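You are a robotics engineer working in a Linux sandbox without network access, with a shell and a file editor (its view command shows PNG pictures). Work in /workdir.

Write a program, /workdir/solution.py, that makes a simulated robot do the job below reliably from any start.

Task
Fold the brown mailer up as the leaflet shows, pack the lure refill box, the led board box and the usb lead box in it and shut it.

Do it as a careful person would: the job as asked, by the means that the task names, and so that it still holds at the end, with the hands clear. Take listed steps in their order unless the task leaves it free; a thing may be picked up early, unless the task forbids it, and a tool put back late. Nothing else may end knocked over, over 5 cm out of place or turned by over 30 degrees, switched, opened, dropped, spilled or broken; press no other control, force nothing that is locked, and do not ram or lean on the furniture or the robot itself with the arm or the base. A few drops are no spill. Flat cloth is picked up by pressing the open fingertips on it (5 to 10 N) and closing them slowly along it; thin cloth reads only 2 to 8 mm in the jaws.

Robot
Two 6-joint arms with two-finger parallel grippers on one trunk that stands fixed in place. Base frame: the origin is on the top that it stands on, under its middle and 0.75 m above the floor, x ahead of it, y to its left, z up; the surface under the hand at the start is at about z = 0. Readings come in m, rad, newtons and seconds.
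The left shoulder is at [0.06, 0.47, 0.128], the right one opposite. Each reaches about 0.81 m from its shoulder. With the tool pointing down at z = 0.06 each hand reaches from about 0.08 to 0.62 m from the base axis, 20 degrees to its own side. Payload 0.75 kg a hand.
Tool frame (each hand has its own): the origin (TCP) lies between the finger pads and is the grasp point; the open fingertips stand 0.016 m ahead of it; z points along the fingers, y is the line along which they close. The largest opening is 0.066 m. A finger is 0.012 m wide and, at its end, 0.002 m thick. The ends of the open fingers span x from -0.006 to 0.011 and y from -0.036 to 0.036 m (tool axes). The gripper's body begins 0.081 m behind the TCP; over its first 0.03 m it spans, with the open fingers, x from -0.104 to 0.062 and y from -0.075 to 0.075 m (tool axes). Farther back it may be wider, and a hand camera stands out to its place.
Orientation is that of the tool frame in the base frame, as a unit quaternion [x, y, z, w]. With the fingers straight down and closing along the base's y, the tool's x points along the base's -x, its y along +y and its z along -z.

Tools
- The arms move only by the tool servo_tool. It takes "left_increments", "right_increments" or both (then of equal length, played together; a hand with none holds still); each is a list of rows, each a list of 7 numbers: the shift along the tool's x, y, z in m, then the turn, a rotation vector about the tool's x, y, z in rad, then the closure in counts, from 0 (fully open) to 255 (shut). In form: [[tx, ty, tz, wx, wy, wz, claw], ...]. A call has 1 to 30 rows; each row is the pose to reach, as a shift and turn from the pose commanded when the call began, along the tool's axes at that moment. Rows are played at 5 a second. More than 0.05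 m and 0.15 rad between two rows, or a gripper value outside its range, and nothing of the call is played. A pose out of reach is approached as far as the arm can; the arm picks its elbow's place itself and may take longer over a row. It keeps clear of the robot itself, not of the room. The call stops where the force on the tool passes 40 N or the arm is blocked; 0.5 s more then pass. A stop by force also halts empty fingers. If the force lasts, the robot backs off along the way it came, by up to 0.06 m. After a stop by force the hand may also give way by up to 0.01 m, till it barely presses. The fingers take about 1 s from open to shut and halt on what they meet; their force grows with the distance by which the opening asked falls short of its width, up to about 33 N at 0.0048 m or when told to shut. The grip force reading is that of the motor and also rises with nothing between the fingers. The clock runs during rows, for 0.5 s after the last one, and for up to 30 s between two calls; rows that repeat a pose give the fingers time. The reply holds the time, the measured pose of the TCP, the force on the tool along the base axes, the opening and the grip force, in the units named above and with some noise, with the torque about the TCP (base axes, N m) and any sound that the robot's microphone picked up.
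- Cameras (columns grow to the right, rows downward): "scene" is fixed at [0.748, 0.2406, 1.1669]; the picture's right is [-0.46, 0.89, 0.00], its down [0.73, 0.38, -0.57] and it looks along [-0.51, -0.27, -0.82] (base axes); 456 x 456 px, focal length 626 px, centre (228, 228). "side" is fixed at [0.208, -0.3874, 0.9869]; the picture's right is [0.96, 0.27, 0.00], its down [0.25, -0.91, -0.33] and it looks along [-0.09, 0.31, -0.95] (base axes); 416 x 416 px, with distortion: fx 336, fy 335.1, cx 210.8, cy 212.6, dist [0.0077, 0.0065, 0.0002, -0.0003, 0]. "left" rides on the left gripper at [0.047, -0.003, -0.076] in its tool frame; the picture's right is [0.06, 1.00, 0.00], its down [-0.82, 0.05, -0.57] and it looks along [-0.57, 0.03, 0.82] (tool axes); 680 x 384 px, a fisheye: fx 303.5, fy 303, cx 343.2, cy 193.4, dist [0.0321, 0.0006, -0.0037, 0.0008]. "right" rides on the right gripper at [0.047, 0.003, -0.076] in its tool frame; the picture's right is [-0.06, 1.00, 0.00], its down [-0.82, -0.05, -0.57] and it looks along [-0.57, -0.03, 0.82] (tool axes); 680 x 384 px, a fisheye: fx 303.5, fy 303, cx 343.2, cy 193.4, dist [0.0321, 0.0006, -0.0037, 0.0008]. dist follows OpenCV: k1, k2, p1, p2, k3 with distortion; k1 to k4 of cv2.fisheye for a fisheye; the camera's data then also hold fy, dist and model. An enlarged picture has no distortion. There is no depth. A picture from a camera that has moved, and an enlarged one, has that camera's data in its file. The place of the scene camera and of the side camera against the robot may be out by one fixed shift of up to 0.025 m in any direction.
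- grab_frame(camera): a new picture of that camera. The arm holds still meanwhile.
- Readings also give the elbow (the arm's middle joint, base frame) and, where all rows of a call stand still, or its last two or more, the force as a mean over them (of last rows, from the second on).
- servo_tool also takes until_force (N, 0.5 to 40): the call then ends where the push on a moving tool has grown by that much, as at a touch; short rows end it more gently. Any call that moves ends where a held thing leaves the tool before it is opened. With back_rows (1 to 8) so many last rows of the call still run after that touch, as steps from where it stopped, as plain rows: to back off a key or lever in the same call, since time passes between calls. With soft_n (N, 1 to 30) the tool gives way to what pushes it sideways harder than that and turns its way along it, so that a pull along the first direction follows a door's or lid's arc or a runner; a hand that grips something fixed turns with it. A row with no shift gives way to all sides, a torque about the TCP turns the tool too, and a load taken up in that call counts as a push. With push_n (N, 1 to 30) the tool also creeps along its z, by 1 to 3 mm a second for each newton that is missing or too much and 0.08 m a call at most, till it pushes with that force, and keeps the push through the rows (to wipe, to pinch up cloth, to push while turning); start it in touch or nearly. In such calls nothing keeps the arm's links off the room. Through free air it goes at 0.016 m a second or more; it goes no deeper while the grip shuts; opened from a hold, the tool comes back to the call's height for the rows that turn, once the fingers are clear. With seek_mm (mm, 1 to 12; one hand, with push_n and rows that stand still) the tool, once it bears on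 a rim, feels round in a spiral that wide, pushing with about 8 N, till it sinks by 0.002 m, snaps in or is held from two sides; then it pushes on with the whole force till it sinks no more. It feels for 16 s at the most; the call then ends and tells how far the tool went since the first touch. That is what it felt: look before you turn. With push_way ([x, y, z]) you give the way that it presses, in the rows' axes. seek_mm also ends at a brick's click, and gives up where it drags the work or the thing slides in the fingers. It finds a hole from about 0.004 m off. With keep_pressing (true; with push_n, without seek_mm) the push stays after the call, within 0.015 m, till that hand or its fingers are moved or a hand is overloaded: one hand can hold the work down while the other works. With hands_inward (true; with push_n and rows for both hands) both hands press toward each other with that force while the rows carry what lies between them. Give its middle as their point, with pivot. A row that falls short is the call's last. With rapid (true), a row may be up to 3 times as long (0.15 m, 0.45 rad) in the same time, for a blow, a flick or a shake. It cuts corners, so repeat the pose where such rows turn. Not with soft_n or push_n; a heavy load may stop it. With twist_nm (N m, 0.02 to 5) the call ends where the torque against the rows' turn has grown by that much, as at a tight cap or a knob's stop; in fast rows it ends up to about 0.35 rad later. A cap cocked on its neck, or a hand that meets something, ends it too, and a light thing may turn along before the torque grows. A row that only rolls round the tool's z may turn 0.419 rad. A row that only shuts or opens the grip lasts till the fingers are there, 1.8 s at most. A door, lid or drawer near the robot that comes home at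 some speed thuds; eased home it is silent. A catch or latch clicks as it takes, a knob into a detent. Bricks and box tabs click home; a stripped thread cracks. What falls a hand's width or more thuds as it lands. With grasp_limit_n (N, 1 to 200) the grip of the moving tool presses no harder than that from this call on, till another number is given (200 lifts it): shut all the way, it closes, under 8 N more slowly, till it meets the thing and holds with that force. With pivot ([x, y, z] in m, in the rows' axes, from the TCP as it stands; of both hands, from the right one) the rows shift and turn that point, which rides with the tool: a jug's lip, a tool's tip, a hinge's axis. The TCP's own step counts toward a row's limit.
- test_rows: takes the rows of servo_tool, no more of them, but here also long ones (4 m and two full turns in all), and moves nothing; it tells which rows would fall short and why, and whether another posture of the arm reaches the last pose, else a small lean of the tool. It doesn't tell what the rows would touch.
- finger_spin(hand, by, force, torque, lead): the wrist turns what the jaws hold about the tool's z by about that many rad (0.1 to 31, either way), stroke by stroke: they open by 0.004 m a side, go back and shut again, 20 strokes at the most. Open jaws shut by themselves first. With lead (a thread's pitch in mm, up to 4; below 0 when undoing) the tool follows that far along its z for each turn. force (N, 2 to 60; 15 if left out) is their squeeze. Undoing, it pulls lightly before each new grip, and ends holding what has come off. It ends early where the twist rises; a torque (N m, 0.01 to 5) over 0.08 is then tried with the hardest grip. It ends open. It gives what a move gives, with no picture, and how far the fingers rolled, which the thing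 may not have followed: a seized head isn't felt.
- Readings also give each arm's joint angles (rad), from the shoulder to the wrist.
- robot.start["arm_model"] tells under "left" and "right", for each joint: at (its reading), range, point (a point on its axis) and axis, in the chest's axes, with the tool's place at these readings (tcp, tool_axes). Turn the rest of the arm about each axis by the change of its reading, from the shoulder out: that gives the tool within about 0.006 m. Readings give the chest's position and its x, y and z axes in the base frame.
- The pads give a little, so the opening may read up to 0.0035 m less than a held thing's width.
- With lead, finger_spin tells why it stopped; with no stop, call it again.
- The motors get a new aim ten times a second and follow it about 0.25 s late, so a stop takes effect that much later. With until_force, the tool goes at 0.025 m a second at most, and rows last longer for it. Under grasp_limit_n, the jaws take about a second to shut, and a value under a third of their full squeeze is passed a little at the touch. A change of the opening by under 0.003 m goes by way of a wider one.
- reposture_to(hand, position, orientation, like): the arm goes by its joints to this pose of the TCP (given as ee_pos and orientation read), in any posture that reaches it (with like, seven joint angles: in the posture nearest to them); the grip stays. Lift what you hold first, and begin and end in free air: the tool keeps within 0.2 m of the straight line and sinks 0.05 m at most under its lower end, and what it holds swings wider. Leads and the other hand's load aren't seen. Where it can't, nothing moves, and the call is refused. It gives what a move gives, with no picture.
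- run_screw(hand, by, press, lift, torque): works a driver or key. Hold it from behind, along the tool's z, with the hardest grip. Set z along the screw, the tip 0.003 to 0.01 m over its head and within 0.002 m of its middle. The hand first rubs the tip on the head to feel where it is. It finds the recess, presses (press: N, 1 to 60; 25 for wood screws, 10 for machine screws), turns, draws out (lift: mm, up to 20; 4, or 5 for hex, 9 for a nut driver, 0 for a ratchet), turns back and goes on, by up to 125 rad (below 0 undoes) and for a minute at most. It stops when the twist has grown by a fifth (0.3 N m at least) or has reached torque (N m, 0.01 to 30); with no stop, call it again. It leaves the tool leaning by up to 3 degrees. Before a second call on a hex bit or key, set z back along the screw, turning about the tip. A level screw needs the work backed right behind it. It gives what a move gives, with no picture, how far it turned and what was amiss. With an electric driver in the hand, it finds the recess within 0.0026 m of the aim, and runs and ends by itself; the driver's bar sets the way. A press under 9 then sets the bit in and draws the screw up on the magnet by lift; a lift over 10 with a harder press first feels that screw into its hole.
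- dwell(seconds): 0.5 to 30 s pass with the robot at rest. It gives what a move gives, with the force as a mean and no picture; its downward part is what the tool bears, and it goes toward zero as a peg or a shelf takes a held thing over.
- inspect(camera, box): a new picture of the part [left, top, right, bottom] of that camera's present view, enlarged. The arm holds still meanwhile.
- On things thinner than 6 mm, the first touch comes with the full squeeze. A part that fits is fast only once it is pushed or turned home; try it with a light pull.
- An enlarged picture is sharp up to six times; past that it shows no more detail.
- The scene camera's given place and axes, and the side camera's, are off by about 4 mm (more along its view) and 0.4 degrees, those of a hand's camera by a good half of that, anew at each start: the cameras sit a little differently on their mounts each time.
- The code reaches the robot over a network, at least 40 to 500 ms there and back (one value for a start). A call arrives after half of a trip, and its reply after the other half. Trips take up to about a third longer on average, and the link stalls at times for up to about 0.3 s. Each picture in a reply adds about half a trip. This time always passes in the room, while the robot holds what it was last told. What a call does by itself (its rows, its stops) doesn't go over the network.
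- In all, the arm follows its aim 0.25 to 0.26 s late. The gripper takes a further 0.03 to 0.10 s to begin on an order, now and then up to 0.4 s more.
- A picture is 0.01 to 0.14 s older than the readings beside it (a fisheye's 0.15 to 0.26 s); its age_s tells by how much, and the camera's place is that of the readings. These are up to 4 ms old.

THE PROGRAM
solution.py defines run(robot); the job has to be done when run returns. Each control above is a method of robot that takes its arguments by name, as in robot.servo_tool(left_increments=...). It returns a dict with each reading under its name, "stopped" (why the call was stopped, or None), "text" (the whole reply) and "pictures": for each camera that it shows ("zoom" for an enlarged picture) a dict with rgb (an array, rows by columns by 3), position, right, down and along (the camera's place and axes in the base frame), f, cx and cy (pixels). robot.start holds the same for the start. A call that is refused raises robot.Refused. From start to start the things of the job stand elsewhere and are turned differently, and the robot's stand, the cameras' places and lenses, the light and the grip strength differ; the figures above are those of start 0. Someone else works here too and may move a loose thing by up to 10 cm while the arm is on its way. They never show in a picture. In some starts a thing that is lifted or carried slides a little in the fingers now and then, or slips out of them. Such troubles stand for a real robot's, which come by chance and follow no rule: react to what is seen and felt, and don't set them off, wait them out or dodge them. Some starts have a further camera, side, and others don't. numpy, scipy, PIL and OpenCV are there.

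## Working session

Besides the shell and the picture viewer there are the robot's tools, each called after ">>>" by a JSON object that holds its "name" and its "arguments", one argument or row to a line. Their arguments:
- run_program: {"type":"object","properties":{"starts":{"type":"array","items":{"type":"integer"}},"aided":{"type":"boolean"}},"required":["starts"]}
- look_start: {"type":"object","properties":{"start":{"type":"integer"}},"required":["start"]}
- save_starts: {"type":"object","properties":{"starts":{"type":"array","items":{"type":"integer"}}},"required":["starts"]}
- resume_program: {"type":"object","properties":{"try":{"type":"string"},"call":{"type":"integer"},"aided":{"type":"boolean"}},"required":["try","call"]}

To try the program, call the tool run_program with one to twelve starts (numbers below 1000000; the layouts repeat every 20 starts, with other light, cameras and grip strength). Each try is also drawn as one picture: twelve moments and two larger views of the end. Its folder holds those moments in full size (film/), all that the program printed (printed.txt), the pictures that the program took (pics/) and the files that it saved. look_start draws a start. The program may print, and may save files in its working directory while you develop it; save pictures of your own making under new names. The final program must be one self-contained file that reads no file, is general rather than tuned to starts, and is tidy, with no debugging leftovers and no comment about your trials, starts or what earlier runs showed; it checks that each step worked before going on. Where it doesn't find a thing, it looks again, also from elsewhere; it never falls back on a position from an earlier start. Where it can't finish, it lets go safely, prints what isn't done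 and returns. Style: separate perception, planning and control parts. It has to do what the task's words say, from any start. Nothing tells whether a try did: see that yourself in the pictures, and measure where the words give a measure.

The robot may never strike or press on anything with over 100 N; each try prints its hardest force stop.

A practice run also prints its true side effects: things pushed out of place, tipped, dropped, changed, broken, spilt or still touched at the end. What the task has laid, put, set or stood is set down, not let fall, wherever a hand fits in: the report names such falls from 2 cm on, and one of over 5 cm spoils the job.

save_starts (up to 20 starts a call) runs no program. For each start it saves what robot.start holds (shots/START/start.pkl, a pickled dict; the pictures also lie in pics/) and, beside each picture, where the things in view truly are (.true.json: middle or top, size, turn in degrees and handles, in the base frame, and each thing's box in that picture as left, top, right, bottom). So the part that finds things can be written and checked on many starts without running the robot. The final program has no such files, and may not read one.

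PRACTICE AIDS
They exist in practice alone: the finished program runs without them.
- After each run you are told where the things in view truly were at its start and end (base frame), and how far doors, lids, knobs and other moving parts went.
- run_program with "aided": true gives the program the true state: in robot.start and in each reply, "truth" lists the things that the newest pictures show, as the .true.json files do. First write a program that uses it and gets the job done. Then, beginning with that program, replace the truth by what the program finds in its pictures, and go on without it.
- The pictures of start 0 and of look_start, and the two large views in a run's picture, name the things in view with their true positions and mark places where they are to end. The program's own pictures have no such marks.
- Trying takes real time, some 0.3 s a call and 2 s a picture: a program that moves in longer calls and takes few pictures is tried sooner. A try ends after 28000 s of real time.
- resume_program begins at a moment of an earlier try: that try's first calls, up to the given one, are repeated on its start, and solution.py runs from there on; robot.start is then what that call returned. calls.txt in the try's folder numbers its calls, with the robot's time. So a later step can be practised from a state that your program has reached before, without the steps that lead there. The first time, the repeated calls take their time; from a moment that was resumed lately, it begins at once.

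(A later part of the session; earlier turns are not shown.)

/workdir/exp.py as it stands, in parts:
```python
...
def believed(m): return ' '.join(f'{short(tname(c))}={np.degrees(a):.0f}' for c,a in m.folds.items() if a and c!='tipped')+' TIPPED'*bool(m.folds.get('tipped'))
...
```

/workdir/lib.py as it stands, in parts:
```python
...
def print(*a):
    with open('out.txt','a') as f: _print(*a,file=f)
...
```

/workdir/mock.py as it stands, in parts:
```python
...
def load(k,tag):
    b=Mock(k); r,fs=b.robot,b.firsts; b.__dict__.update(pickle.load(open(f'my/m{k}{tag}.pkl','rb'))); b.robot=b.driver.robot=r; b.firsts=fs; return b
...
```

```bash
cd /workdir; W=150 ./lg 043 8 | grep -v "glance sh" | sed -n 1,175p
```

```text
== cal call 2 t=4 cpu=1 |  | [206, -16, 2] -109 t0
 plan ('lift', 'front') 0.11 R:alo=62,asi=0,fli=1 1s
[8] grip r tip [-60.6 -92.    0.4] err [ 3.2 -8.3 -0.9] F [-10.  -8.  23.] op 64.6
[9] raise r tip [-58.4 -86.8   1.7] err [ 5.2 -3.4 -1.4] F [-6. -5. 11.] op 59.8
    snap 10 | FW=2 | [208, -19, 2] -108 t0
[11] fold r tip [-59.7 -69.2  21.4] err [ 3.7  2.4 -7.7] F [14. -4. 19.] op 51.7
    snap 12 |  | [213, -19, 2] -109 t0
==  call 15 t=34 cpu=2 |  | [219, -18, 2] -109 t0
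 plan ('lift', 'front') 0.16 R:alo=62,asi=0,fli=1 0s
[20] grip r tip [-60.5 -93.3   0.7] err [ 3.1 -9.8 -0.5] F [-8. -8. 25.] op 59.2
[21] raise r tip [-58.2 -86.4   1.8] err [ 5.3 -3.1 -1.3] F [-8. -4. 11.] op 57.8
    snap 22 | FW=2 | [222, -21, 2] -109 t0
[23] fold r tip [-59.2 -67.8  21.3] err [ 4.2  3.8 -7.8] F [10. -3. 20.] op 51.6
    snap 24 |  | [227, -22, 2] -109 t0
==  call 27 t=60 cpu=3 |  | [231, -21, 2] -110 t0
 plan ('lift', 'front') 0.0 R:alo=30,asi=0,fli=1 0s
[32] grip r tip [-29.  -95.    0.5] err [  2.8 -11.3  -0.2] F [-5. -8. 20.] op 55.6
[33] raise r tip [-27.2 -87.5   1.7] err [ 4.4 -4.  -0.9] F [-8. -6. 11.] op 53.2
    snap 34 |  | [236, -24, 2] -109 t0
[35] fold r tip [-27.4 -72.7  21.7] err [ 3.9 -0.6 -7. ] F [11. -6. 18.] op 51.5
    snap 36 |  | [241, -25, 2] -109 t0
==  call 39 t=81 cpu=4 |  | [245, -25, 2] -110 t0
 plan ('lift', 'front') 0.02 R:alo=30,asi=0,fli=1 0s
[44] grip r tip [-29.9 -86.1   0.5] err [ 1.8 -2.7 -1.3] F [-8. -5. 22.] op 65.5
[45] raise r tip [-27.  -83.5   1.8] err [ 4.5 -0.2 -1.3] F [-6. -4. 10.] op 63.6
    snap 46 | FW=2 | [249, -28, 2] -109 t0
[47] fold r tip [-27.1 -67.6  22.3] err [ 4.3  3.5 -7.2] F [13. -5. 20.] op 52.0
    snap 48 |  | [251, -28, 2] -109 t0
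==  call 51 t=106 cpu=5 |  | [252, -28, 2] -109 t0
 plan ('lift', 'front') 0.02 R:alo=30,asi=0,fli=1 0s
[56] grip r tip [-28.8 -90.6   0.4] err [ 2.9 -7.  -0.8] F [-6. -6. 20.] op 58.4
[57] raise r tip [-28.1 -88.5   2.1] err [ 3.5 -5.1 -1. ] F [-9. -6.  8.] op 57.4
    snap 58 | FW=2 | [254, -28, 2] -109 t0
[59] fold r tip [-29.  -72.9  26.1] err [ 2.4 -1.3 -3. ] F [11. -7. 21.] op 56.8
    snap 60 | FW=48 | [258, -29, 2] -109 t0
== FW=19 call 63 t=131 cpu=6 | FW=21 | [259, -29, 2] -109 t0
 plan ('lift', 'front') 0.0 R:alo=-30,asi=0,fli=1 0s
[68] grip r tip [ 30.6 -79.1   1.4] err [ 2.3  5.1 -1.6] F [-8. -0. 16.] op 48.7
[69] fold r tip [ 31.5 -68.3  19.6] err [ 2.9  4.9 -6.7] F [10. -4. 20.] op 42.9
    snap 70 | FW=91 | [259, -29, 2] -109 t0
== FW=46 call 73 t=148 cpu=7 | FW=47 | [260, -29, 2] -109 t0
 plan ('lift', 'front') 0.0 R:alo=-30,asi=0,fli=1 0s
[78] grip r tip [ 30.1 -69.1   1.9] err [ 1.8  5.1 -1.1] F [-7. -1.  9.] op 26.4
[79] fold r tip [ 30.5 -55.9   3. ] err [ 2.1 -0.1 -1.8] F [ 8. -8. 22.] op 1.9
    snap 80 | FW=126 | [261, -28, 2] -109 t0
== FW=67 call 83 t=169 cpu=8 | FW=68 | [264, -29, 2] -109 t0
 plan ('overfold', 'front') 0.0 R:alo=-45,asi=0,fli=1 0s
[88] fold r tip [ 45.3 -33.9   8.9] err [ 1.8 -3.7  1.6] F [ 7. -8. 21.] op 16.7
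    snap 89 | FW=140 LFE=-6 RFE=-6 | [268, -30, 2] -109 t0
   TEXT 91 ['stopped in row 1 (right hand): the force on the tool passed its limit at 40 N (the readings are from after the stop); the commanded pose 
[91] back+open+leave STOPPED r tip [ 44.6 -34.4   9.7] err [0. 0. 0.] F [ 1. -3.  4.] op 21.4
== FW=85 call 94 t=202 cpu=8 | FW=85 | [274, -30, 2] -110 t0
 plan ('overfold', 'front') 0.0 R:alo=-45,asi=0,fli=1 0s
[99] fold r tip [ 41.7 -21.   11.1] err [-1.5 -0.5  3.1] F [ 7. -9. 21.] op 18.8
    snap 100 | FW=142 LFE=-12 RFE=-12 | [284, -30, 2] -110 t0
== FW=87 LFE=-9 call 104 t=231 cpu=10 | FW=87 LFE=-10 RFE=-10 | [285, -30, 2] -110 t0
 slide R:alo=40,asi=0,fli=1 [ 283.5  -37.2 -110. ] -> [223.5  22.8 -70. ] 5
[108] grip r tip [-42.3 -58.9  43.2] err [-0.6 -0.4 -1.2] F [-8.  0. -0.] op 1.6
 plan ('lift', 'back') 0.87 L:azi=135,lea=52,rol=315,fol=0,ris=0 R:alo=60,asi=-12,fli=1 7s
[118] grip r tip [-64.5 -58.6  47.4] err [-2.7  1.7  2.7] F [ 0. -0. -1.] op 2.3
[119] rock r tip [-49.8 -58.6 106.4] err [ 1.2  1.7 -0.1] F [-6.  4.  0.] op 2.3
[121] down r tip [-64.3 -61.5  47.1] err [-2.5 -1.1  2.4] F [ 7. -6.  2.] op 2.3
    snap 122 | BW=2 FW=97 LFE=-10 LLW=2 RFE=-10 | [221, 25, 13] -72 t11
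[123] shift r tip [-60.7 -30.3   2.6] err [ 0.6 -2.  -1.9] F [-13.   6.  21.] op 66.4
    snap 124 | BW=12 FW=89 LFE=-10 LLW=6 L=9 RFE=-10 | [224, 17, 2] -71 t0
[125] fold l tip [-88.8  75.  132.1] err [ 0.9  0.8 -2.6] F [ 3.  5. -1.] op 0.1
    snap 126 | BW=78 FW=89 LFE=-10 LLW=6 L=9 RFE=-10 | [224, 16, 2] -71 t0
== FW=89 BW=39 LFE=-10 call 132 t=300 cpu=19 | BW=38 FW=87 LFE=-10 RFE=-10 | [223, 14, 2] -71 t0
 plan ('overfold', 'back') 1.47 L:azi=120,lea=68,rol=45,fol=0.25,ris=0 R:x=158,y=0,azi=0,lea=40,rol=180 0s
[139] grip r tip [156.7   1.8   7.5] err [-0.   1.6 -0.4] F [-3.  0. 25.] op 59.5
[142] fold l tip [-58.4  10.6  37.8] err [-2.3  0.1  9.6] F [-6. 11. 23.] op 0.1
    snap 143 | BW=144 FW=87? LBE=-14 LFE=-10? RBE=-14 RFE=-10 | [222, 14, 2] -71 t0
== FW=86 BW=89 LFE=-9 LBE=-15 call 149 t=344 cpu=21 | BW=88 FW=87? LBE=-16 LFE=-10? RBE=-16 RFE=-10 | [222, 13, 2] -70 t0
 slide L:alo=40,asi=0,fli=-1 [220.1   5.6 -70.5] -> [440.1 165.6 -90.5] 12
  [152] NO sh0.52 mv [-1.7  1.3 -0.2] BAD FW=79/87 RFE=0/-10 FW~90
[157] grip l tip [-38.2 -60.8  40.8] err [ 0.1 -1.1 -3.6] F [ 5. -0. -0.] op 1.9
 slide L:alo=40,asi=0,fli=1 [439.2 166.8 -90.4] -> [ 359.2  186.8 -110.4] 5
[165] grip l tip [-41.9 -61.   42.9] err [-0.2 -0.7 -1.5] F [-1. -2. -0.] op 2.0
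 plan ('fold', ('back ear', -1)) 1.38 L:azi=165,lea=51,rol=180,fol=0.3,ris=0 R:x=120,y=-25,azi=330,lea=16,rol=90 11s
[177] grip r tip [123.7 -20.3   1.7] err [ 2.6  3.1 -1.9] F [-15.  -1.  18.] op 0.3
[179] fold l tip [-52.8  47.1  30.3] err [-2.5 -0.7 -0.3] F [-1.  2. -1.] op 0.2
    snap 180 | BW=75 FW=83 LBE=159 LFE=-10? RBE=-16 RFE=-10 | [360, 188, 2] -110 t0
== FW=83 BW=75 LFE=-9 LBE=92 RFE=-9 call 186 t=439 cpu=33 | BW=75? FW=83? LBE=92 LFE=-10 RBE=-16 RFE=-10 | [360, 187, 2] -110 t0
 plan ('fold', ('front ear', -1)) 0.97 L:asi=105,swi=0,fli=1 R:x=120,y=-25,azi=0,lea=16,rol=45 0s
[194] grip r tip [125.  -21.2   1.8] err [ 3.5  2.5 -2.5] F [-12.   1.  20.] op 0.3
[196] fold l tip [-58.  -56.2  30.5] err [-0.5 -0.8 -1.7] F [ 2.  4. -1.] op 10.6
    snap 197 | BW=75? FW=93 LBE=92 RBE=-16 RFE=-10 | [368, 174, 2] -115 t0
  [203] NO sh0.83 mv [10.  16.7 -7.3] BAD LFE=104/2 RBE=0/-16 LFE~52
  [208] seen sh0.89 mv [10.7 13.8 -7.2] LFE~1
== FW=88 BW=75 LBE=93 RFE=-10 RBE=-15 call 208 t=489 cpu=36 | BW=75? FW=87? LBE=92? LFE=2 RBE=-16? RFE=-10? | [372, 172, 2] -117 t0
 plan ('fold', ('front ear', -1)) 0.59 L:asi=90,swi=0,fli=1 R:x=120,y=-25,azi=0,lea=16,rol=315 0s
[215] grip r tip [124.5 -22.7   1.9] err [ 3.1  3.3 -2.3] F [-9. -2. 19.] op 0.1
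[217] fold l tip [-91.8 -44.2  39. ] err [-34.5   9.5   7.4] F [-24.   8.   8.] op 9.2
    snap 218 | BW=75? FW=105 LBE=92 LFE=17 LOW=-3 RBE=-14 RFE=-16 ROW=4 | [375, 156, 8] -121 t4
  [224] NO sh0.51 mv [ 5.7 23.1 -9.2] BAD LFE=84/16 LFE~90 LBE~90 LIW~90 RBE~90
  [229] seen sh0.87 mv [15.5 20.2 -9.5] LFE~2
== FW=88 BW=84 LFE=17 LBE=93 RFE=-10 RBE=-14 call 229 t=538 cpu=39 | BW=83? FW=87? LBE=92? LFE=16? RBE=-14? RFE=-10? | [384, 148, 2] -127 t0
 plan ('fold', ('front ear', -1)) 0.59 L:asi=90,swi=0,fli=1 R:x=120,y=-25,azi=30,lea=16,rol=270 0s
[236] grip r tip [123.1 -22.8   1.6] err [ 2.   3.5 -2. ] F [-12.  -4.  20.] op 0.0
[238] fold l tip [-62.8 -54.1  28.4] err [-6.2  1.1 -3.1] F [-5.  6.  0.] op 7.6
    snap 239 | BW=83 FW=86 LBE=92 LFE=172 RBE=-14 RFE=-10 | [382, 143, 2] -127 t1
== FW=83 BW=84 LFE=96 LBE=94 RFE=-9 RBE=-14 call 245 t=575 cpu=41 | BW=83? FW=82 LBE=92 LFE=101 RBE=-14 RFE=-10 | [382, 143, 2] -126 t0
 slide L:alo=40,asi=0,fli=-1 [ 379.9  135.9 -126.6] -> [299.9 135.9  43.4] 18
[250] grip l tip [-38.4 -63.8  43.3] err [-0.  -2.1 -0.9] F [-0. -3. -0.] op 2.1
 plan ('fold', ('back ear', 1)) 0.95 L:azi=30,lea=58,rol=270,fol=0.45,ris=20 R:x=-120,y=-25,azi=270,lea=16,rol=0 9s
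   TEXT 256 ['right hand out of reach, approached as far as the arm can: row 26 (row 26: the arm would meet the other arm; short by 0.027 m and 0.087 
   TEXT 257 ['right hand out of reach, approached as far as the arm can: row 6 (row 6: the arm would meet the other arm; short by 0.013 m and 0.0 rad)
  no travel ['right', 'left'] ((25,),)
   TEXT 258 ['right hand out of reach, approached as far as the arm can: row 1 (row 1: the arm would meet the other arm; short by 0.021 m and 0.07 rad
   TEXT 259 ['right hand out of reach, approached as far as the arm can: row 9 (row 9: the arm would meet the other arm; short by 0.025 m and 0.017 ra
  no travel ['right', 'left'] ()
   TEXT 260 ['right hand out of reach, approached as far as the arm can: row 2 (row 2: the arm would meet the other arm; short by 0.025 m and 0.017 ra
[270] grip r tip [-112.1  -49.6    2.5] err [  7.8 -22.5  -1.6] F [4. 2. 9.] op 0.0
[272] fold l tip [53.1 47.7 27.9] err [ 3.   0.7 -1.8] F [ 2. -5. -0.] op 0.1
    snap 273 | BW=75 FW=82 LBE=92 LFE=102 LOW=2 RBE=132 RFE=-10 RLW=121 | [283, 143, 4] 50 t2
== FW=79 BW=74 LFE=100 LBE=96 RFE=-12 RBE=74 call 279 t=673 cpu=54 | BW=75? FW=79 LBE=92 LFE=101 RBE=76 RFE=-10 RLW=69 | [282, 144, 2] 50 t0
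 plan ('fold', ('back ear', 1)) 0.6 L:azi=345,lea=44,rol=270,fol=0.3,ris=20 R:x=-120,y=-25,azi=0,lea=0,rol=270 0s
[286] grip r tip [-112.9  -43.8    2.2] err [  7.  -16.8  -0.8] F [ 2.  1. 11.] op 0.0
[288] fold l tip [51.7 53.1 28.6] err [ 2.4  0.2 -0.9] F [ 0. -5. -1.] op 0.1
    snap 289 | BW=63 FW=79 LBE=92 LFE=101 RBE=166 RFE=-10 RLW=84 | [282, 144, 2] 51 t0
== FW=80 BW=67 LFE=98 LBE=94 RFE=-13 RBE=98 call 295 t=702 cpu=55 | BW=63? FW=79? LBE=92 LFE=101 RBE=97 RFE=-10 RLW=69 | [281, 143, 2] 51 t0
 plan ('fold', ('front ear', 1)) 0.39 L:asi=90,swi=0,fli=-1 R:x=-120,y=-25,azi=0,lea=0,rol=90 0s
[302] grip r tip [-113.1  -36.6    1.8] err [  6.8 -13.   -1.3] F [ 4.  3. 13.] op 0.0
[304] fold l tip [ 58.7 -57.6  34.4] err [ 1.2 -0.3  2.6] F [ 1.  6. -0.] op 10.9
    snap 305 | BW=67 FW=74 LBE=92 LFE=101 RBE=97 RFE=172 RLW=69? | [276, 143, 2] 54 t0
== FW=74 BW=67 LFE=101 LBE=94 RFE=101 RBE=98 RLW=-48 call 311 t=741 cpu=59 | BW=67? FW=74 LBE=92 LFE=101 RBE=97 RFE=101 RLW=69? | [276, 143, 2] 53 t0
 plan ('right', 'back') 0.57 L:azi=150,lea=38,rol=180,fol=0,ris=0 R:x=-120,y=-20,azi=270,lea=16,rol=0 1s
[319] grip r tip [-114.7  -35.7    2.2] err [  5.1 -13.8  -1.9] F [10.  6. 18.] op 0.0
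[321] fold l tip [-94.2  42.5 135.7] err [-0.3  0.2 -1.3] F [3. 5. 0.] op 0.0
    snap 322 | BW=92 FW=74 LBE=92 LFE=101 LLW=2 L=8 RBE=97? RFE=101 RLW=69 | [275, 142, 2] 54 t0
== FW=75 BW=90 LFE=101 LBE=93 RFE=100 RBE=97 RLW=-48 call 327 t=777 cpu=61 | BW=89 FW=74 LBE=92 LFE=101 RBE=97? RFE=101 RLW=69? | [275, 140, 2] 54 t0
 plan ('roll', ('inner', 1)) 1.21 L:alo=24,asi=0,fli=1 R:alo=45,asi=24,fli=-1 0s
  [332] NO sh0.66 mv [-0.1 -0.2  0.6]
[338] grip r tip [-39.1 -78.4  47.4] err [  4.1 -10.4   3.6] F [-0. -0.  6.] op 2.8
[339] rock r tip [-46.9 -79.3  74.9] err [  2.3 -11.3   1.4] F [ 7.  0. -1.] op 2.3
[341] down r tip [-41.4 -71.4  50. ] err [  2.1 -14.6   4.8] F [-2. -2. 10.] op 2.6
    snap 342 | BW=87 FW=90 LBE=92 LFE=101 RBE=97 RFE=101 RIW=8 RLW=69? ROW=12 RWT=9 | [286, 130, 2] 53 t0
[343] raise l tip [112.5 -26.9  77.8] err [ 4.3 -1.1  1.1] F [ 5. -4.  1.] op 54.7
    snap 344 | BW=85 FW=91 LBE=92 LFE=101 RBE=97 RFE=101 RIW=2 RLW=92 ROW=91 RWT=4 | [286, 130, 2] 53 t0
[345] fold l tip [ 79.6 -27.1  55.1] err [ 1.7 -1.1  6.2] F [ 3. -1.  5.] op 40.2
    snap 346 | BW=71 FW=91 LBE=92 LFE=101 RBE=100 RFE=108 RIW=43 RLW=70 ROW=91 RWT=57 | [286, 130, 2] 53 t0
[349] finish l tip [ 80.4 -29.5  33.5] err [-9.3 -3.5 11. ] F [-7.  2. 23.] op 31.1
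    snap 350 | BW=71 FW=88 LBE=92 LFE=100 RBE=89 RFE=96 RIW=112 RLW=70 ROW=90 RWT=33 | [288, 131, 2] 53 t0
  [354] NO sh0.53 mv [  5.  -10.5  -1.7] BAD FW=77/88 BW=80/72 RBE=94/87 RLW=24/70 ROW=-13/52 RWT=83/30 RIW=39/61 TF~90 LLW~90 RFE~90 ROW~90 RWT~31 RI
  [370] seen sh0.75 mv [  7.9 -12.1  -1.5] BAD RLW=-21/70 RWT=41/30 RLW~90 RIW~4
== FW=88 BW=73 LFE=101 LBE=91 RFE=98 RBE=87 RLW=-21 ROW=52 RWT=41 RIW=65 call 370 t=894 cpu=93 | BW=72? FW=88 LBE=92? LFE=100 RBE=87 RFE=95 RIW=61 RLW
 plan ('right', 'back') 0.5 L:azi=150,lea=38,rol=180,fol=0,ris=0 R:x=-120,y=-20,azi=270,lea=16,rol=0 0s
[377] grip r tip [-114.7  -33.8    2. ] err [  5.2 -11.9  -2.2] F [ 7.  4. 20.] op 0.0
[379] fold l tip [-94.3  44.5 135.2] err [-0.4  2.2 -1.7] F [ 4.  5. -0.] op 0.2
    snap 380 | BW=92 FW=88 LBE=92 LFE=100 LLW=4 L=7 RBE=87? RFE=95 RIW=61? RLW=70 ROW=52? RWT=30? | [289, 137, 2] 52 t0
== FW=90 BW=87 LFE=101 LBE=90 RFE=98 RBE=88 ROW=45 RWT=42 RIW=65 call 385 t=934 cpu=95 | BW=86 FW=88 LBE=92 LFE=100 RBE=87? RFE=95 RIW=61? RLW=70? ROW
 plan ('roll', ('inner', 1)) 0.52 L:alo=12,asi=0,fli=1 R:alo=45,asi=24,fli=-1 0s
[392] grip r tip [-40.  -66.8  44.7] err [  3.4 -10.5  -0.5] F [6. 1. 0.] op 2.4
[394] down r tip [-42.7 -68.2  44.2] err [  0.9 -11.4  -0.9] F [ 6.  2. 13.] op 2.4
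    snap 395 | BW=85 FW=89 LBE=92 LFE=100 RBE=88 RFE=95 RIW=69 RLW=17 ROW=41 RWT=32 | [298, 125, 2] 50 t0
   TEXT 396 ['stopped in row 9 (left hand): the force on the tool passed its limit at 48 N (the readings are from after the stop); the commanded pose 
[396] raise STOPPED l tip [ 79.  -14.9  75.6] err [0. 0. 0.] F [ 1. -1.  4.] op 31.7
    snap 397 | BW=85 FW=90 LBE=92 LFE=100 RBE=100 RFE=95 RIW=77 RLW=24 ROW=52 RWT=43 | [298, 125, 2] 50 t0
  [402] NO sh0.78 mv [ -1.9 -11.2  -1.1] BAD RBE=90/82 RLW=0/24 RIW=77/63 RIW~12
  [407] seen sh0.85 mv [-4.3 -9.8 -1.2] RIW~4
== FW=89 BW=84 LFE=100 LBE=91 RFE=97 RBE=84 RLW=25 ROW=42 RWT=30 RIW=65 call 407 t=976 cpu=100 | BW=84? FW=88? LBE=92? LFE=100? RBE=82 RFE=95? RIW=63 
 plan ('roll', ('inner', 1)) 0.81 L:alo=12,asi=10,fli=1 R:alo=45,asi=24,fli=-1 0s
[413] grip r tip [-45.1 -54.6  32.1] err [ -1.4   2.9 -12.9] F [7. 2. 0.] op 1.8
[415] down r tip [-50.  -54.7  31.4] err [ -5.9   1.8 -13.5] F [-2. -1. 10.] op 1.8
    snap 416 | BW=84 FW=90 LBE=92 LFE=100 RBE=82 RFE=95 RIW=61 RLW=24 ROW=42 RWT=30 | [293, 122, 2] 50 t0
   TEXT 417 ['stopped in row 12 (left hand): the force on the tool passed its limit at 45 N (the readings are from after the stop); the commanded pose
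[417] raise STOPPED l tip [ 76.2 -12.5  82.5] err [0. 0. 0.] F [-0.  2.  0.] op 49.3
    snap 418 | BW=84 FW=91 LBE=92 LFE=100 RBE=81 RFE=95 RIW=74 RLW=24 ROW=50 RWT=44 | [293, 122, 2] 50 t0
  [423] NO sh0.85 mv [-5.2  3.1  0.3] BAD RBE=90/81 RWT=5/30 RIW=87/62 RBE~15 RWT~15 RIW~13
  [428] seen sh0.84 mv [-7.2  5.1  0.2] BAD RWT=21/30 RIW=73/62 RIW~4
== FW=89 BW=84 LFE=100 LBE=92 RFE=94 RBE=84 RLW=25 ROW=45 RWT=20 RIW=73 call 428 t=1016 cpu=104 | BW=84? FW=88? LBE=92? LFE=100? RBE=81 RFE=95? RIW=62
 plan ('roll', ('inner', 1)) 0.8 L:alo=12,asi=10,fli=1 R:alo=45,asi=24,fli=-1 0s
[434] grip r tip [-45.1 -57.4  34.3] err [ -1.5  -0.1 -10.8] F [ 6.  2. -0.] op 1.9
[436] down r tip [-49.9 -57.   33.6] err [ -5.9  -0.3 -11.4] F [-5. -1.  7.] op 1.9
    snap 437 | BW=84 FW=90 LBE=92 LFE=100 RBE=81 RFE=95 RIW=61 RLW=24 ROW=44 RWT=30 | [290, 118, 2] 50 t0
```

View /workdir/runs/043_start8/film.png

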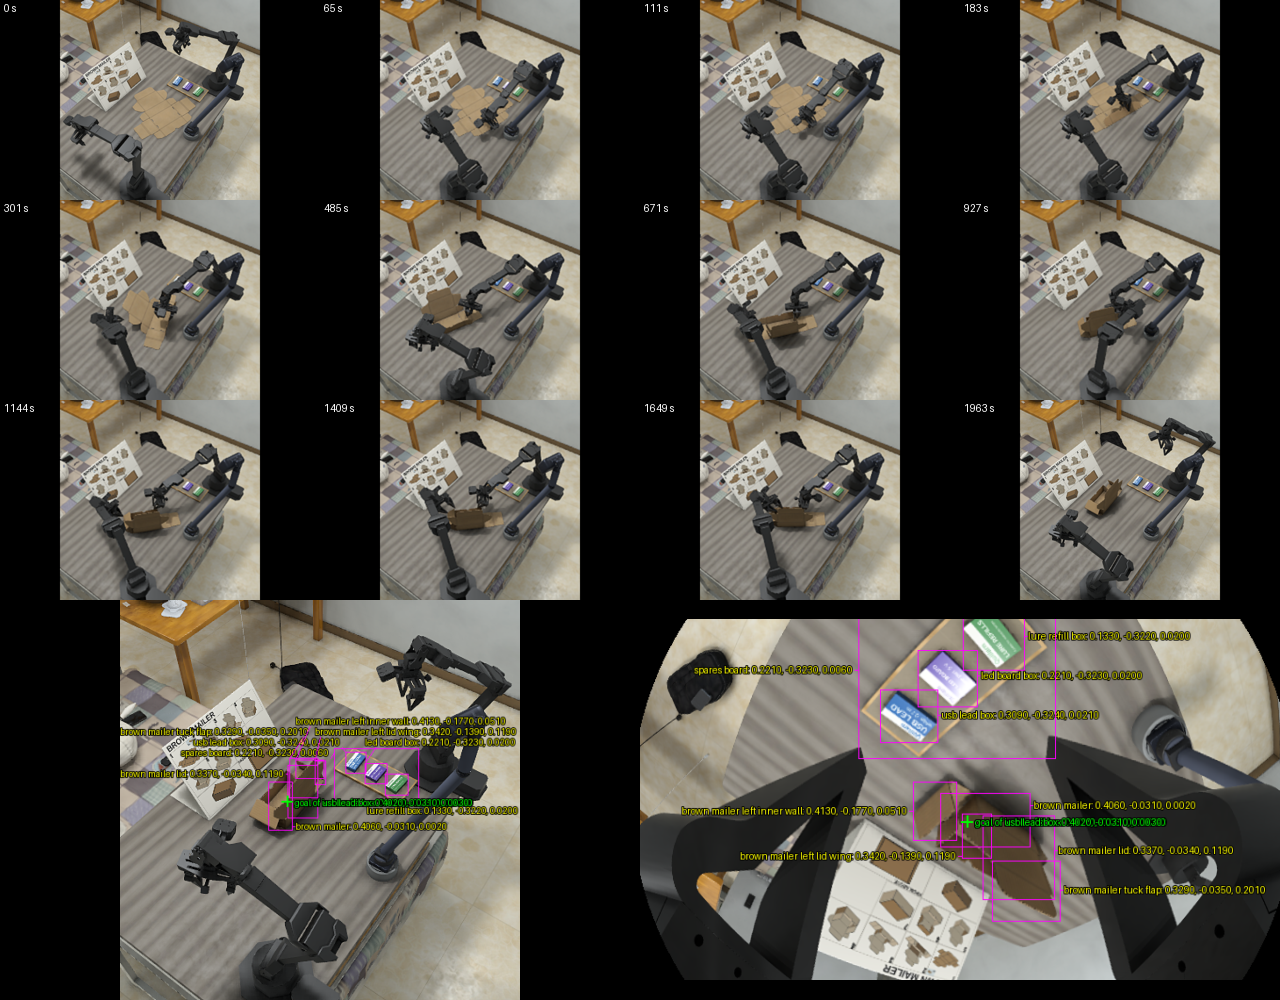

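```bash
cd /workdir; sed -n '1,3p;150,187p;253,282p' runs/043_start8/calls.txt | cut -c1-200; grep -h "out of reach" runs/0*/out.txt | cut -c1-400 | awk 'length>215' | head -3; grep -l "reposture" runs/*/calls.txt; ls -l --time-style=full-iso runs/043_start8/st/{2,104,208,327}.pkl | cut -c30-
```

```text
1 2.4 s servo_tool
2 4.2 s servo_tool
3 8.7 s servo_tool
150 355.1 s servo_tool
151 362.3 s servo_tool
152 362.6 s grab_frame
153 363.6 s grab_frame
154 364.1 s inspect
155 364.8 s inspect
156 368.4 s servo_tool
157 370.3 s servo_tool
158 376.1 s servo_tool
159 378.7 s servo_tool
160 379.0 s grab_frame
161 379.6 s inspect
162 389.6 s servo_tool
163 390.0 s grab_frame
164 392.6 s servo_tool
165 394.4 s servo_tool
166 397.1 s servo_tool
167 399.8 s servo_tool
168 400.1 s grab_frame
169 400.6 s inspect
170 406.5 s servo_tool
171 410.6 s servo_tool
172 414.5 s servo_tool
173 414.9 s grab_frame
174 415.4 s grab_frame
175 417.8 s servo_tool
176 418.9 s servo_tool
177 420.6 s servo_tool
178 422.6 s servo_tool
179 428.2 s servo_tool
180 428.6 s inspect
181 432.6 s dwell
182 436.5 s servo_tool
183 439.0 s servo_tool
184 439.3 s grab_frame
185 439.9 s grab_frame
186 440.4 s inspect
187 443.1 s servo_tool
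253 611.4 s servo_tool
254 611.7 s grab_frame
255 612.3 s inspect
256 620.3 s servo_tool
257 622.3 s servo_tool
258 623.7 s servo_tool
259 626.3 s servo_tool
260 627.5 s servo_tool
261 629.6 s servo_tool
262 636.1 s servo_tool
263 640.2 s servo_tool
264 644.6 s servo_tool
265 648.3 s servo_tool
266 648.6 s grab_frame
267 649.3 s grab_frame
268 651.9 s servo_tool
269 653.0 s servo_tool
270 654.6 s servo_tool
271 656.6 s servo_tool
272 662.5 s servo_tool
273 662.8 s inspect
274 666.9 s dwell
275 670.7 s servo_tool
276 673.2 s servo_tool
277 673.5 s grab_frame
278 674.1 s grab_frame
279 674.7 s inspect
280 677.3 s servo_tool
281 678.5 s servo_tool
282 678.9 s grab_frame
runs/004_start9/calls.txt
runs/010_start2/calls.txt
runs/010_start8/calls.txt
runs/011_start8/calls.txt
runs/012_start8/calls.txt
runs/013_start8/calls.txt
runs/014_start15/calls.txt
runs/015_start8/calls.txt
runs/016_start8/calls.txt
239 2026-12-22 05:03:10.338657243 +0000 runs/043_start8/st/104.pkl
955 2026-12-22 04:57:51.006671584 +0000 runs/043_start8/st/2.pkl
105 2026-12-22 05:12:41.066631612 +0000 runs/043_start8/st/208.pkl
543 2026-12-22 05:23:43.654601856 +0000 runs/043_start8/st/327.pkl
```

```bash
cd /workdir; W=170 ./lg 042 8 | grep -v "glance sh" | grep "^==\|plan\|slide" | head -40; ls -l --time-style=full-iso runs/042_start8/st/ | awk '{print $7,$9}' | sort | cut -c1-8,19- | tr '\n' ' '; ls runs/043_start8/pics | wc -l
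```

```text
== cal call 2 t=5 cpu=1 |  | [206, -16, 2] -109 t0
 plan ('lift', 'front') 0.12 R:alo=62,asi=0,fli=1 1s
==  call 15 t=34 cpu=2 | FW=2 | [219, -19, 2] -109 t0
 plan ('lift', 'front') 0.14 R:alo=62,asi=0,fli=1 0s
== FW=20 call 27 t=59 cpu=3 | FW=21 | [226, -23, 2] -110 t0
 plan ('lift', 'front') 0.01 R:alo=30,asi=0,fli=1 0s
== FW=46 call 38 t=77 cpu=3 | FW=47 | [231, -23, 2] -110 t0
 plan ('lift', 'front') 0.02 R:alo=30,asi=0,fli=1 0s
== FW=67 call 48 t=98 cpu=4 | FW=68 | [237, -23, 2] -110 t0
 plan ('overfold', 'front') 0.0 R:alo=-45,asi=0,fli=1 0s
== FW=81 call 58 t=128 cpu=5 | FW=81 | [246, -25, 2] -111 t0
 plan ('lift', 'back') 0.87 R:azi=45,lea=52,rol=315,fol=0,ris=0 L:alo=-60,asi=12,fli=-1 0s
== FW=81 BW=36 call 78 t=182 cpu=7 | BW=37 FW=81 | [237, -11, 2] -109 t0
 plan ('overfold', 'back') 1.41 R:azi=60,lea=68,rol=180,fol=0,ris=0 L:x=-158,y=0,azi=180,lea=40,rol=180 1s
== FW=80 BW=85 RLW=-3 call 96 t=233 cpu=9 | BW=84 FW=81? LBE=-5 RBE=-5 | [236, -10, 2] -109 t0
 slide R:alo=-40,asi=0,fli=1 [ 233.9  -15.5 -109. ] -> [ 313.9   64.5 -119. ] 5
 plan ('fold', ('back ear', -1)) 1.34 L:azi=180,lea=51,rol=180,fol=0.3,ris=20 R:x=120,y=-25,azi=0,lea=0,rol=270 5s
== FW=80 BW=71 LBE=92 RLW=-3 call 121 t=294 cpu=16 | BW=70? FW=79? LBE=92 RBE=-5 | [318, 67, 2] -119 t0
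 plan ('fold', ('front ear', -1)) 0.5 L:asi=90,swi=0,fli=1 R:x=120,y=-25,azi=0,lea=0,rol=270 1s
== FW=75 BW=71 LFE=100 LBE=94 RLW=-3 call 138 t=331 cpu=17 | BW=70? FW=74 LBE=92 LFE=99 RBE=-5 | [318, 66, 2] -120 t0
 slide R:alo=-40,asi=0,fli=1 [ 316.5   59.4 -119.9] -> [296.5  19.4 -69.9] 6
 plan ('fold', ('back ear', 1)) 0.87 R:azi=15,lea=51,rol=180,fol=0.3,ris=20 L:x=-120,y=-25,azi=0,lea=0,rol=270 5s
== FW=73 BW=66 LFE=99 LBE=93 RBE=68 call 163 t=395 cpu=24 | BW=66? FW=74? LBE=92 LFE=99 RBE=96 | [300, 24, 2] -70 t0
 plan ('fold', ('back ear', 1)) 0.67 R:azi=0,lea=44,rol=180,fol=0.3,ris=20 L:x=-120,y=-25,azi=0,lea=0,rol=90 1s
== FW=74 BW=64 LFE=98 LBE=93 RBE=102 call 179 t=430 cpu=26 | BW=63? FW=74? LBE=92 LFE=99 RBE=101 | [300, 26, 2] -70 t0
 plan ('fold', ('front ear', 1)) 0.7 R:asi=90,swi=0,fli=1 L:x=-120,y=-25,azi=120,lea=16,rol=0 0s
== FW=74 BW=64 LFE=98 LBE=94 RFE=100 RBE=101 call 195 t=463 cpu=28 | BW=63? FW=73 LBE=92 LFE=99 RBE=101 RFE=99 | [300, 27, 2] -70 t0
 plan ('right', 'back') 0.48 L:azi=135,lea=56,rol=45,fol=0,ris=0 R:x=-45,y=-20,azi=330,lea=16,rol=270 0s
== FW=72 BW=86 LFE=97 LBE=91 RFE=100 RBE=101 call 210 t=491 cpu=30 | BW=84 FW=73 LBE=92 LFE=99 RBE=101 RFE=99 | [299, 24, 2] -70 t0
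 slide L:alo=-40,asi=0,fli=-1 [298.5  16.1 -70. ] -> [318.5  56.1 100. ] 18
 plan ('roll', ('inner', -1)) 0.36 R:alo=-12,asi=0,fli=-1 L:alo=-60,asi=-12,fli=-1 6s
== FW=83 BW=83 LFE=91 LBE=89 LOW=90 LWT=59 LIW=115 RFE=99 RBE=101 call 249 t=582 cpu=38 | BW=82? FW=82? LBE=90? LFE=90? LIW=109? LOW=90? LWT=69? RBE=101? RFE=98? | [319, 
 plan ('roll', ('inner', 1)) 1.83 L:alo=0,asi=30,fli=1 R:alo=30,asi=36,fli=1 0s
  04:24:18 2.pkl 04:25:07 15.pkl 04:26:06 27.pkl 04:26:55 38.pkl 04:27:47 48.pkl 04:28:57 58.pkl 04:31:11 78.pkl 04:32:55 96.pkl 04:34:47 121.pkl 04:36:05 138.pkl 04:38:19 163.pkl 04:39:34 179.pkl 04:40:48 195.pkl 04:41:48 210.pkl 04:44:44 249.pkl 846
```

```bash
cd /workdir; grep -n -B6 -A10 "reposture" ctl.py | head -60; grep -h "out of reach" runs/0*/out.txt runs/0*/printed.txt 2>/dev/null| awk '{print length, $0}' | sort -n | tail -2 | cut -c1-700; cat ed.py; python3 -c "
from exp import *
V,m,s0,s,tr=pickle.load(open('runs/043_start8/o311.pkl','rb')); print(believed(m),'|',believed(s),len(V))"
```

```text
104-            ex=[l for l in r['text'].split('\n') if not l.startswith(('time','left_','right_','chest','left joints','right joints','stops so far'))]
105-            if ex: print('   TEXT',s.n,ex)
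106-            s.save()
107-            if bad: break
108-        return r
109-    def repost(s,h,p,R,**kw):
110:        r=s.call('reposture_to',hand=h,position=list(map(float,p)),orientation=list(map(float,Ro.from_matrix(R).as_quat())),**kw)
111-        A=s.arm[h]; A.cmd=(np.array(p),R); A.goal=(A.p,A.R); A.sync(); s.save(); return r
112-    def show(s,h,tag='',M=None,side=0):
113-        A=s.arm[h]; t=A.p+A.R@tipoff(side,A.op)
114-        print(f'[{s.n}] {tag} {h[0]} tip',(M.inv(t) if M else t*1000).round(1),'err',((M.R.T if M else np.eye(3))@(A.p-A.goal[0])*1000).round(1),'F',((M.R.T if M else np.eye(3))@A.F).round(1),'op',round(A.op*1000,1),s.angles())
115-    def pic(s,cam,name=None):
116-        p=s.call('grab_frame',camera=cam)['pictures'][cam]
117-        if name: s.keep(p,name)
118-        return p
119-    def keep(s,p,name):
120-        cv2.imwrite(name+'.png',p['rgb'][:,:,::-1]); pickle.dump((p,{k:v for k,v in s.last.items() if k!='pictures'},dict(s.truth)),open(name+'.pkl','wb'))
156    TEXT 256 ['right hand out of reach, approached as far as the arm can: row 26 (row 26: the arm would meet the other arm; short by 0.027 m and 0.087 rad)']
165    TEXT 251 ["left hand out of reach, approached as far as the arm can: row 8 (row 8: the arm can't take that pose from this posture; short by 0.033 m and 0.0 rad)"]
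def sub(p,a,b,n=1):
    s=open(p).read(); assert a in s,(p,a); open(p,'w').write(s.replace(a,b) if n==0 else s.replace(a,b,n))
def between(p,a,b,new):
    s=open(p).read(); i=s.index(a); j=s.index(b,i) if b else len(s); open(p,'w').write(s[:i]+new+s[j:])
FW=80 BW=67 LFE=98 LBE=94 RFE=94 RBE=98 | FW=74 BW=67 LFE=101 LBE=94 RFE=101 RBE=98 RLW=-48 3
```

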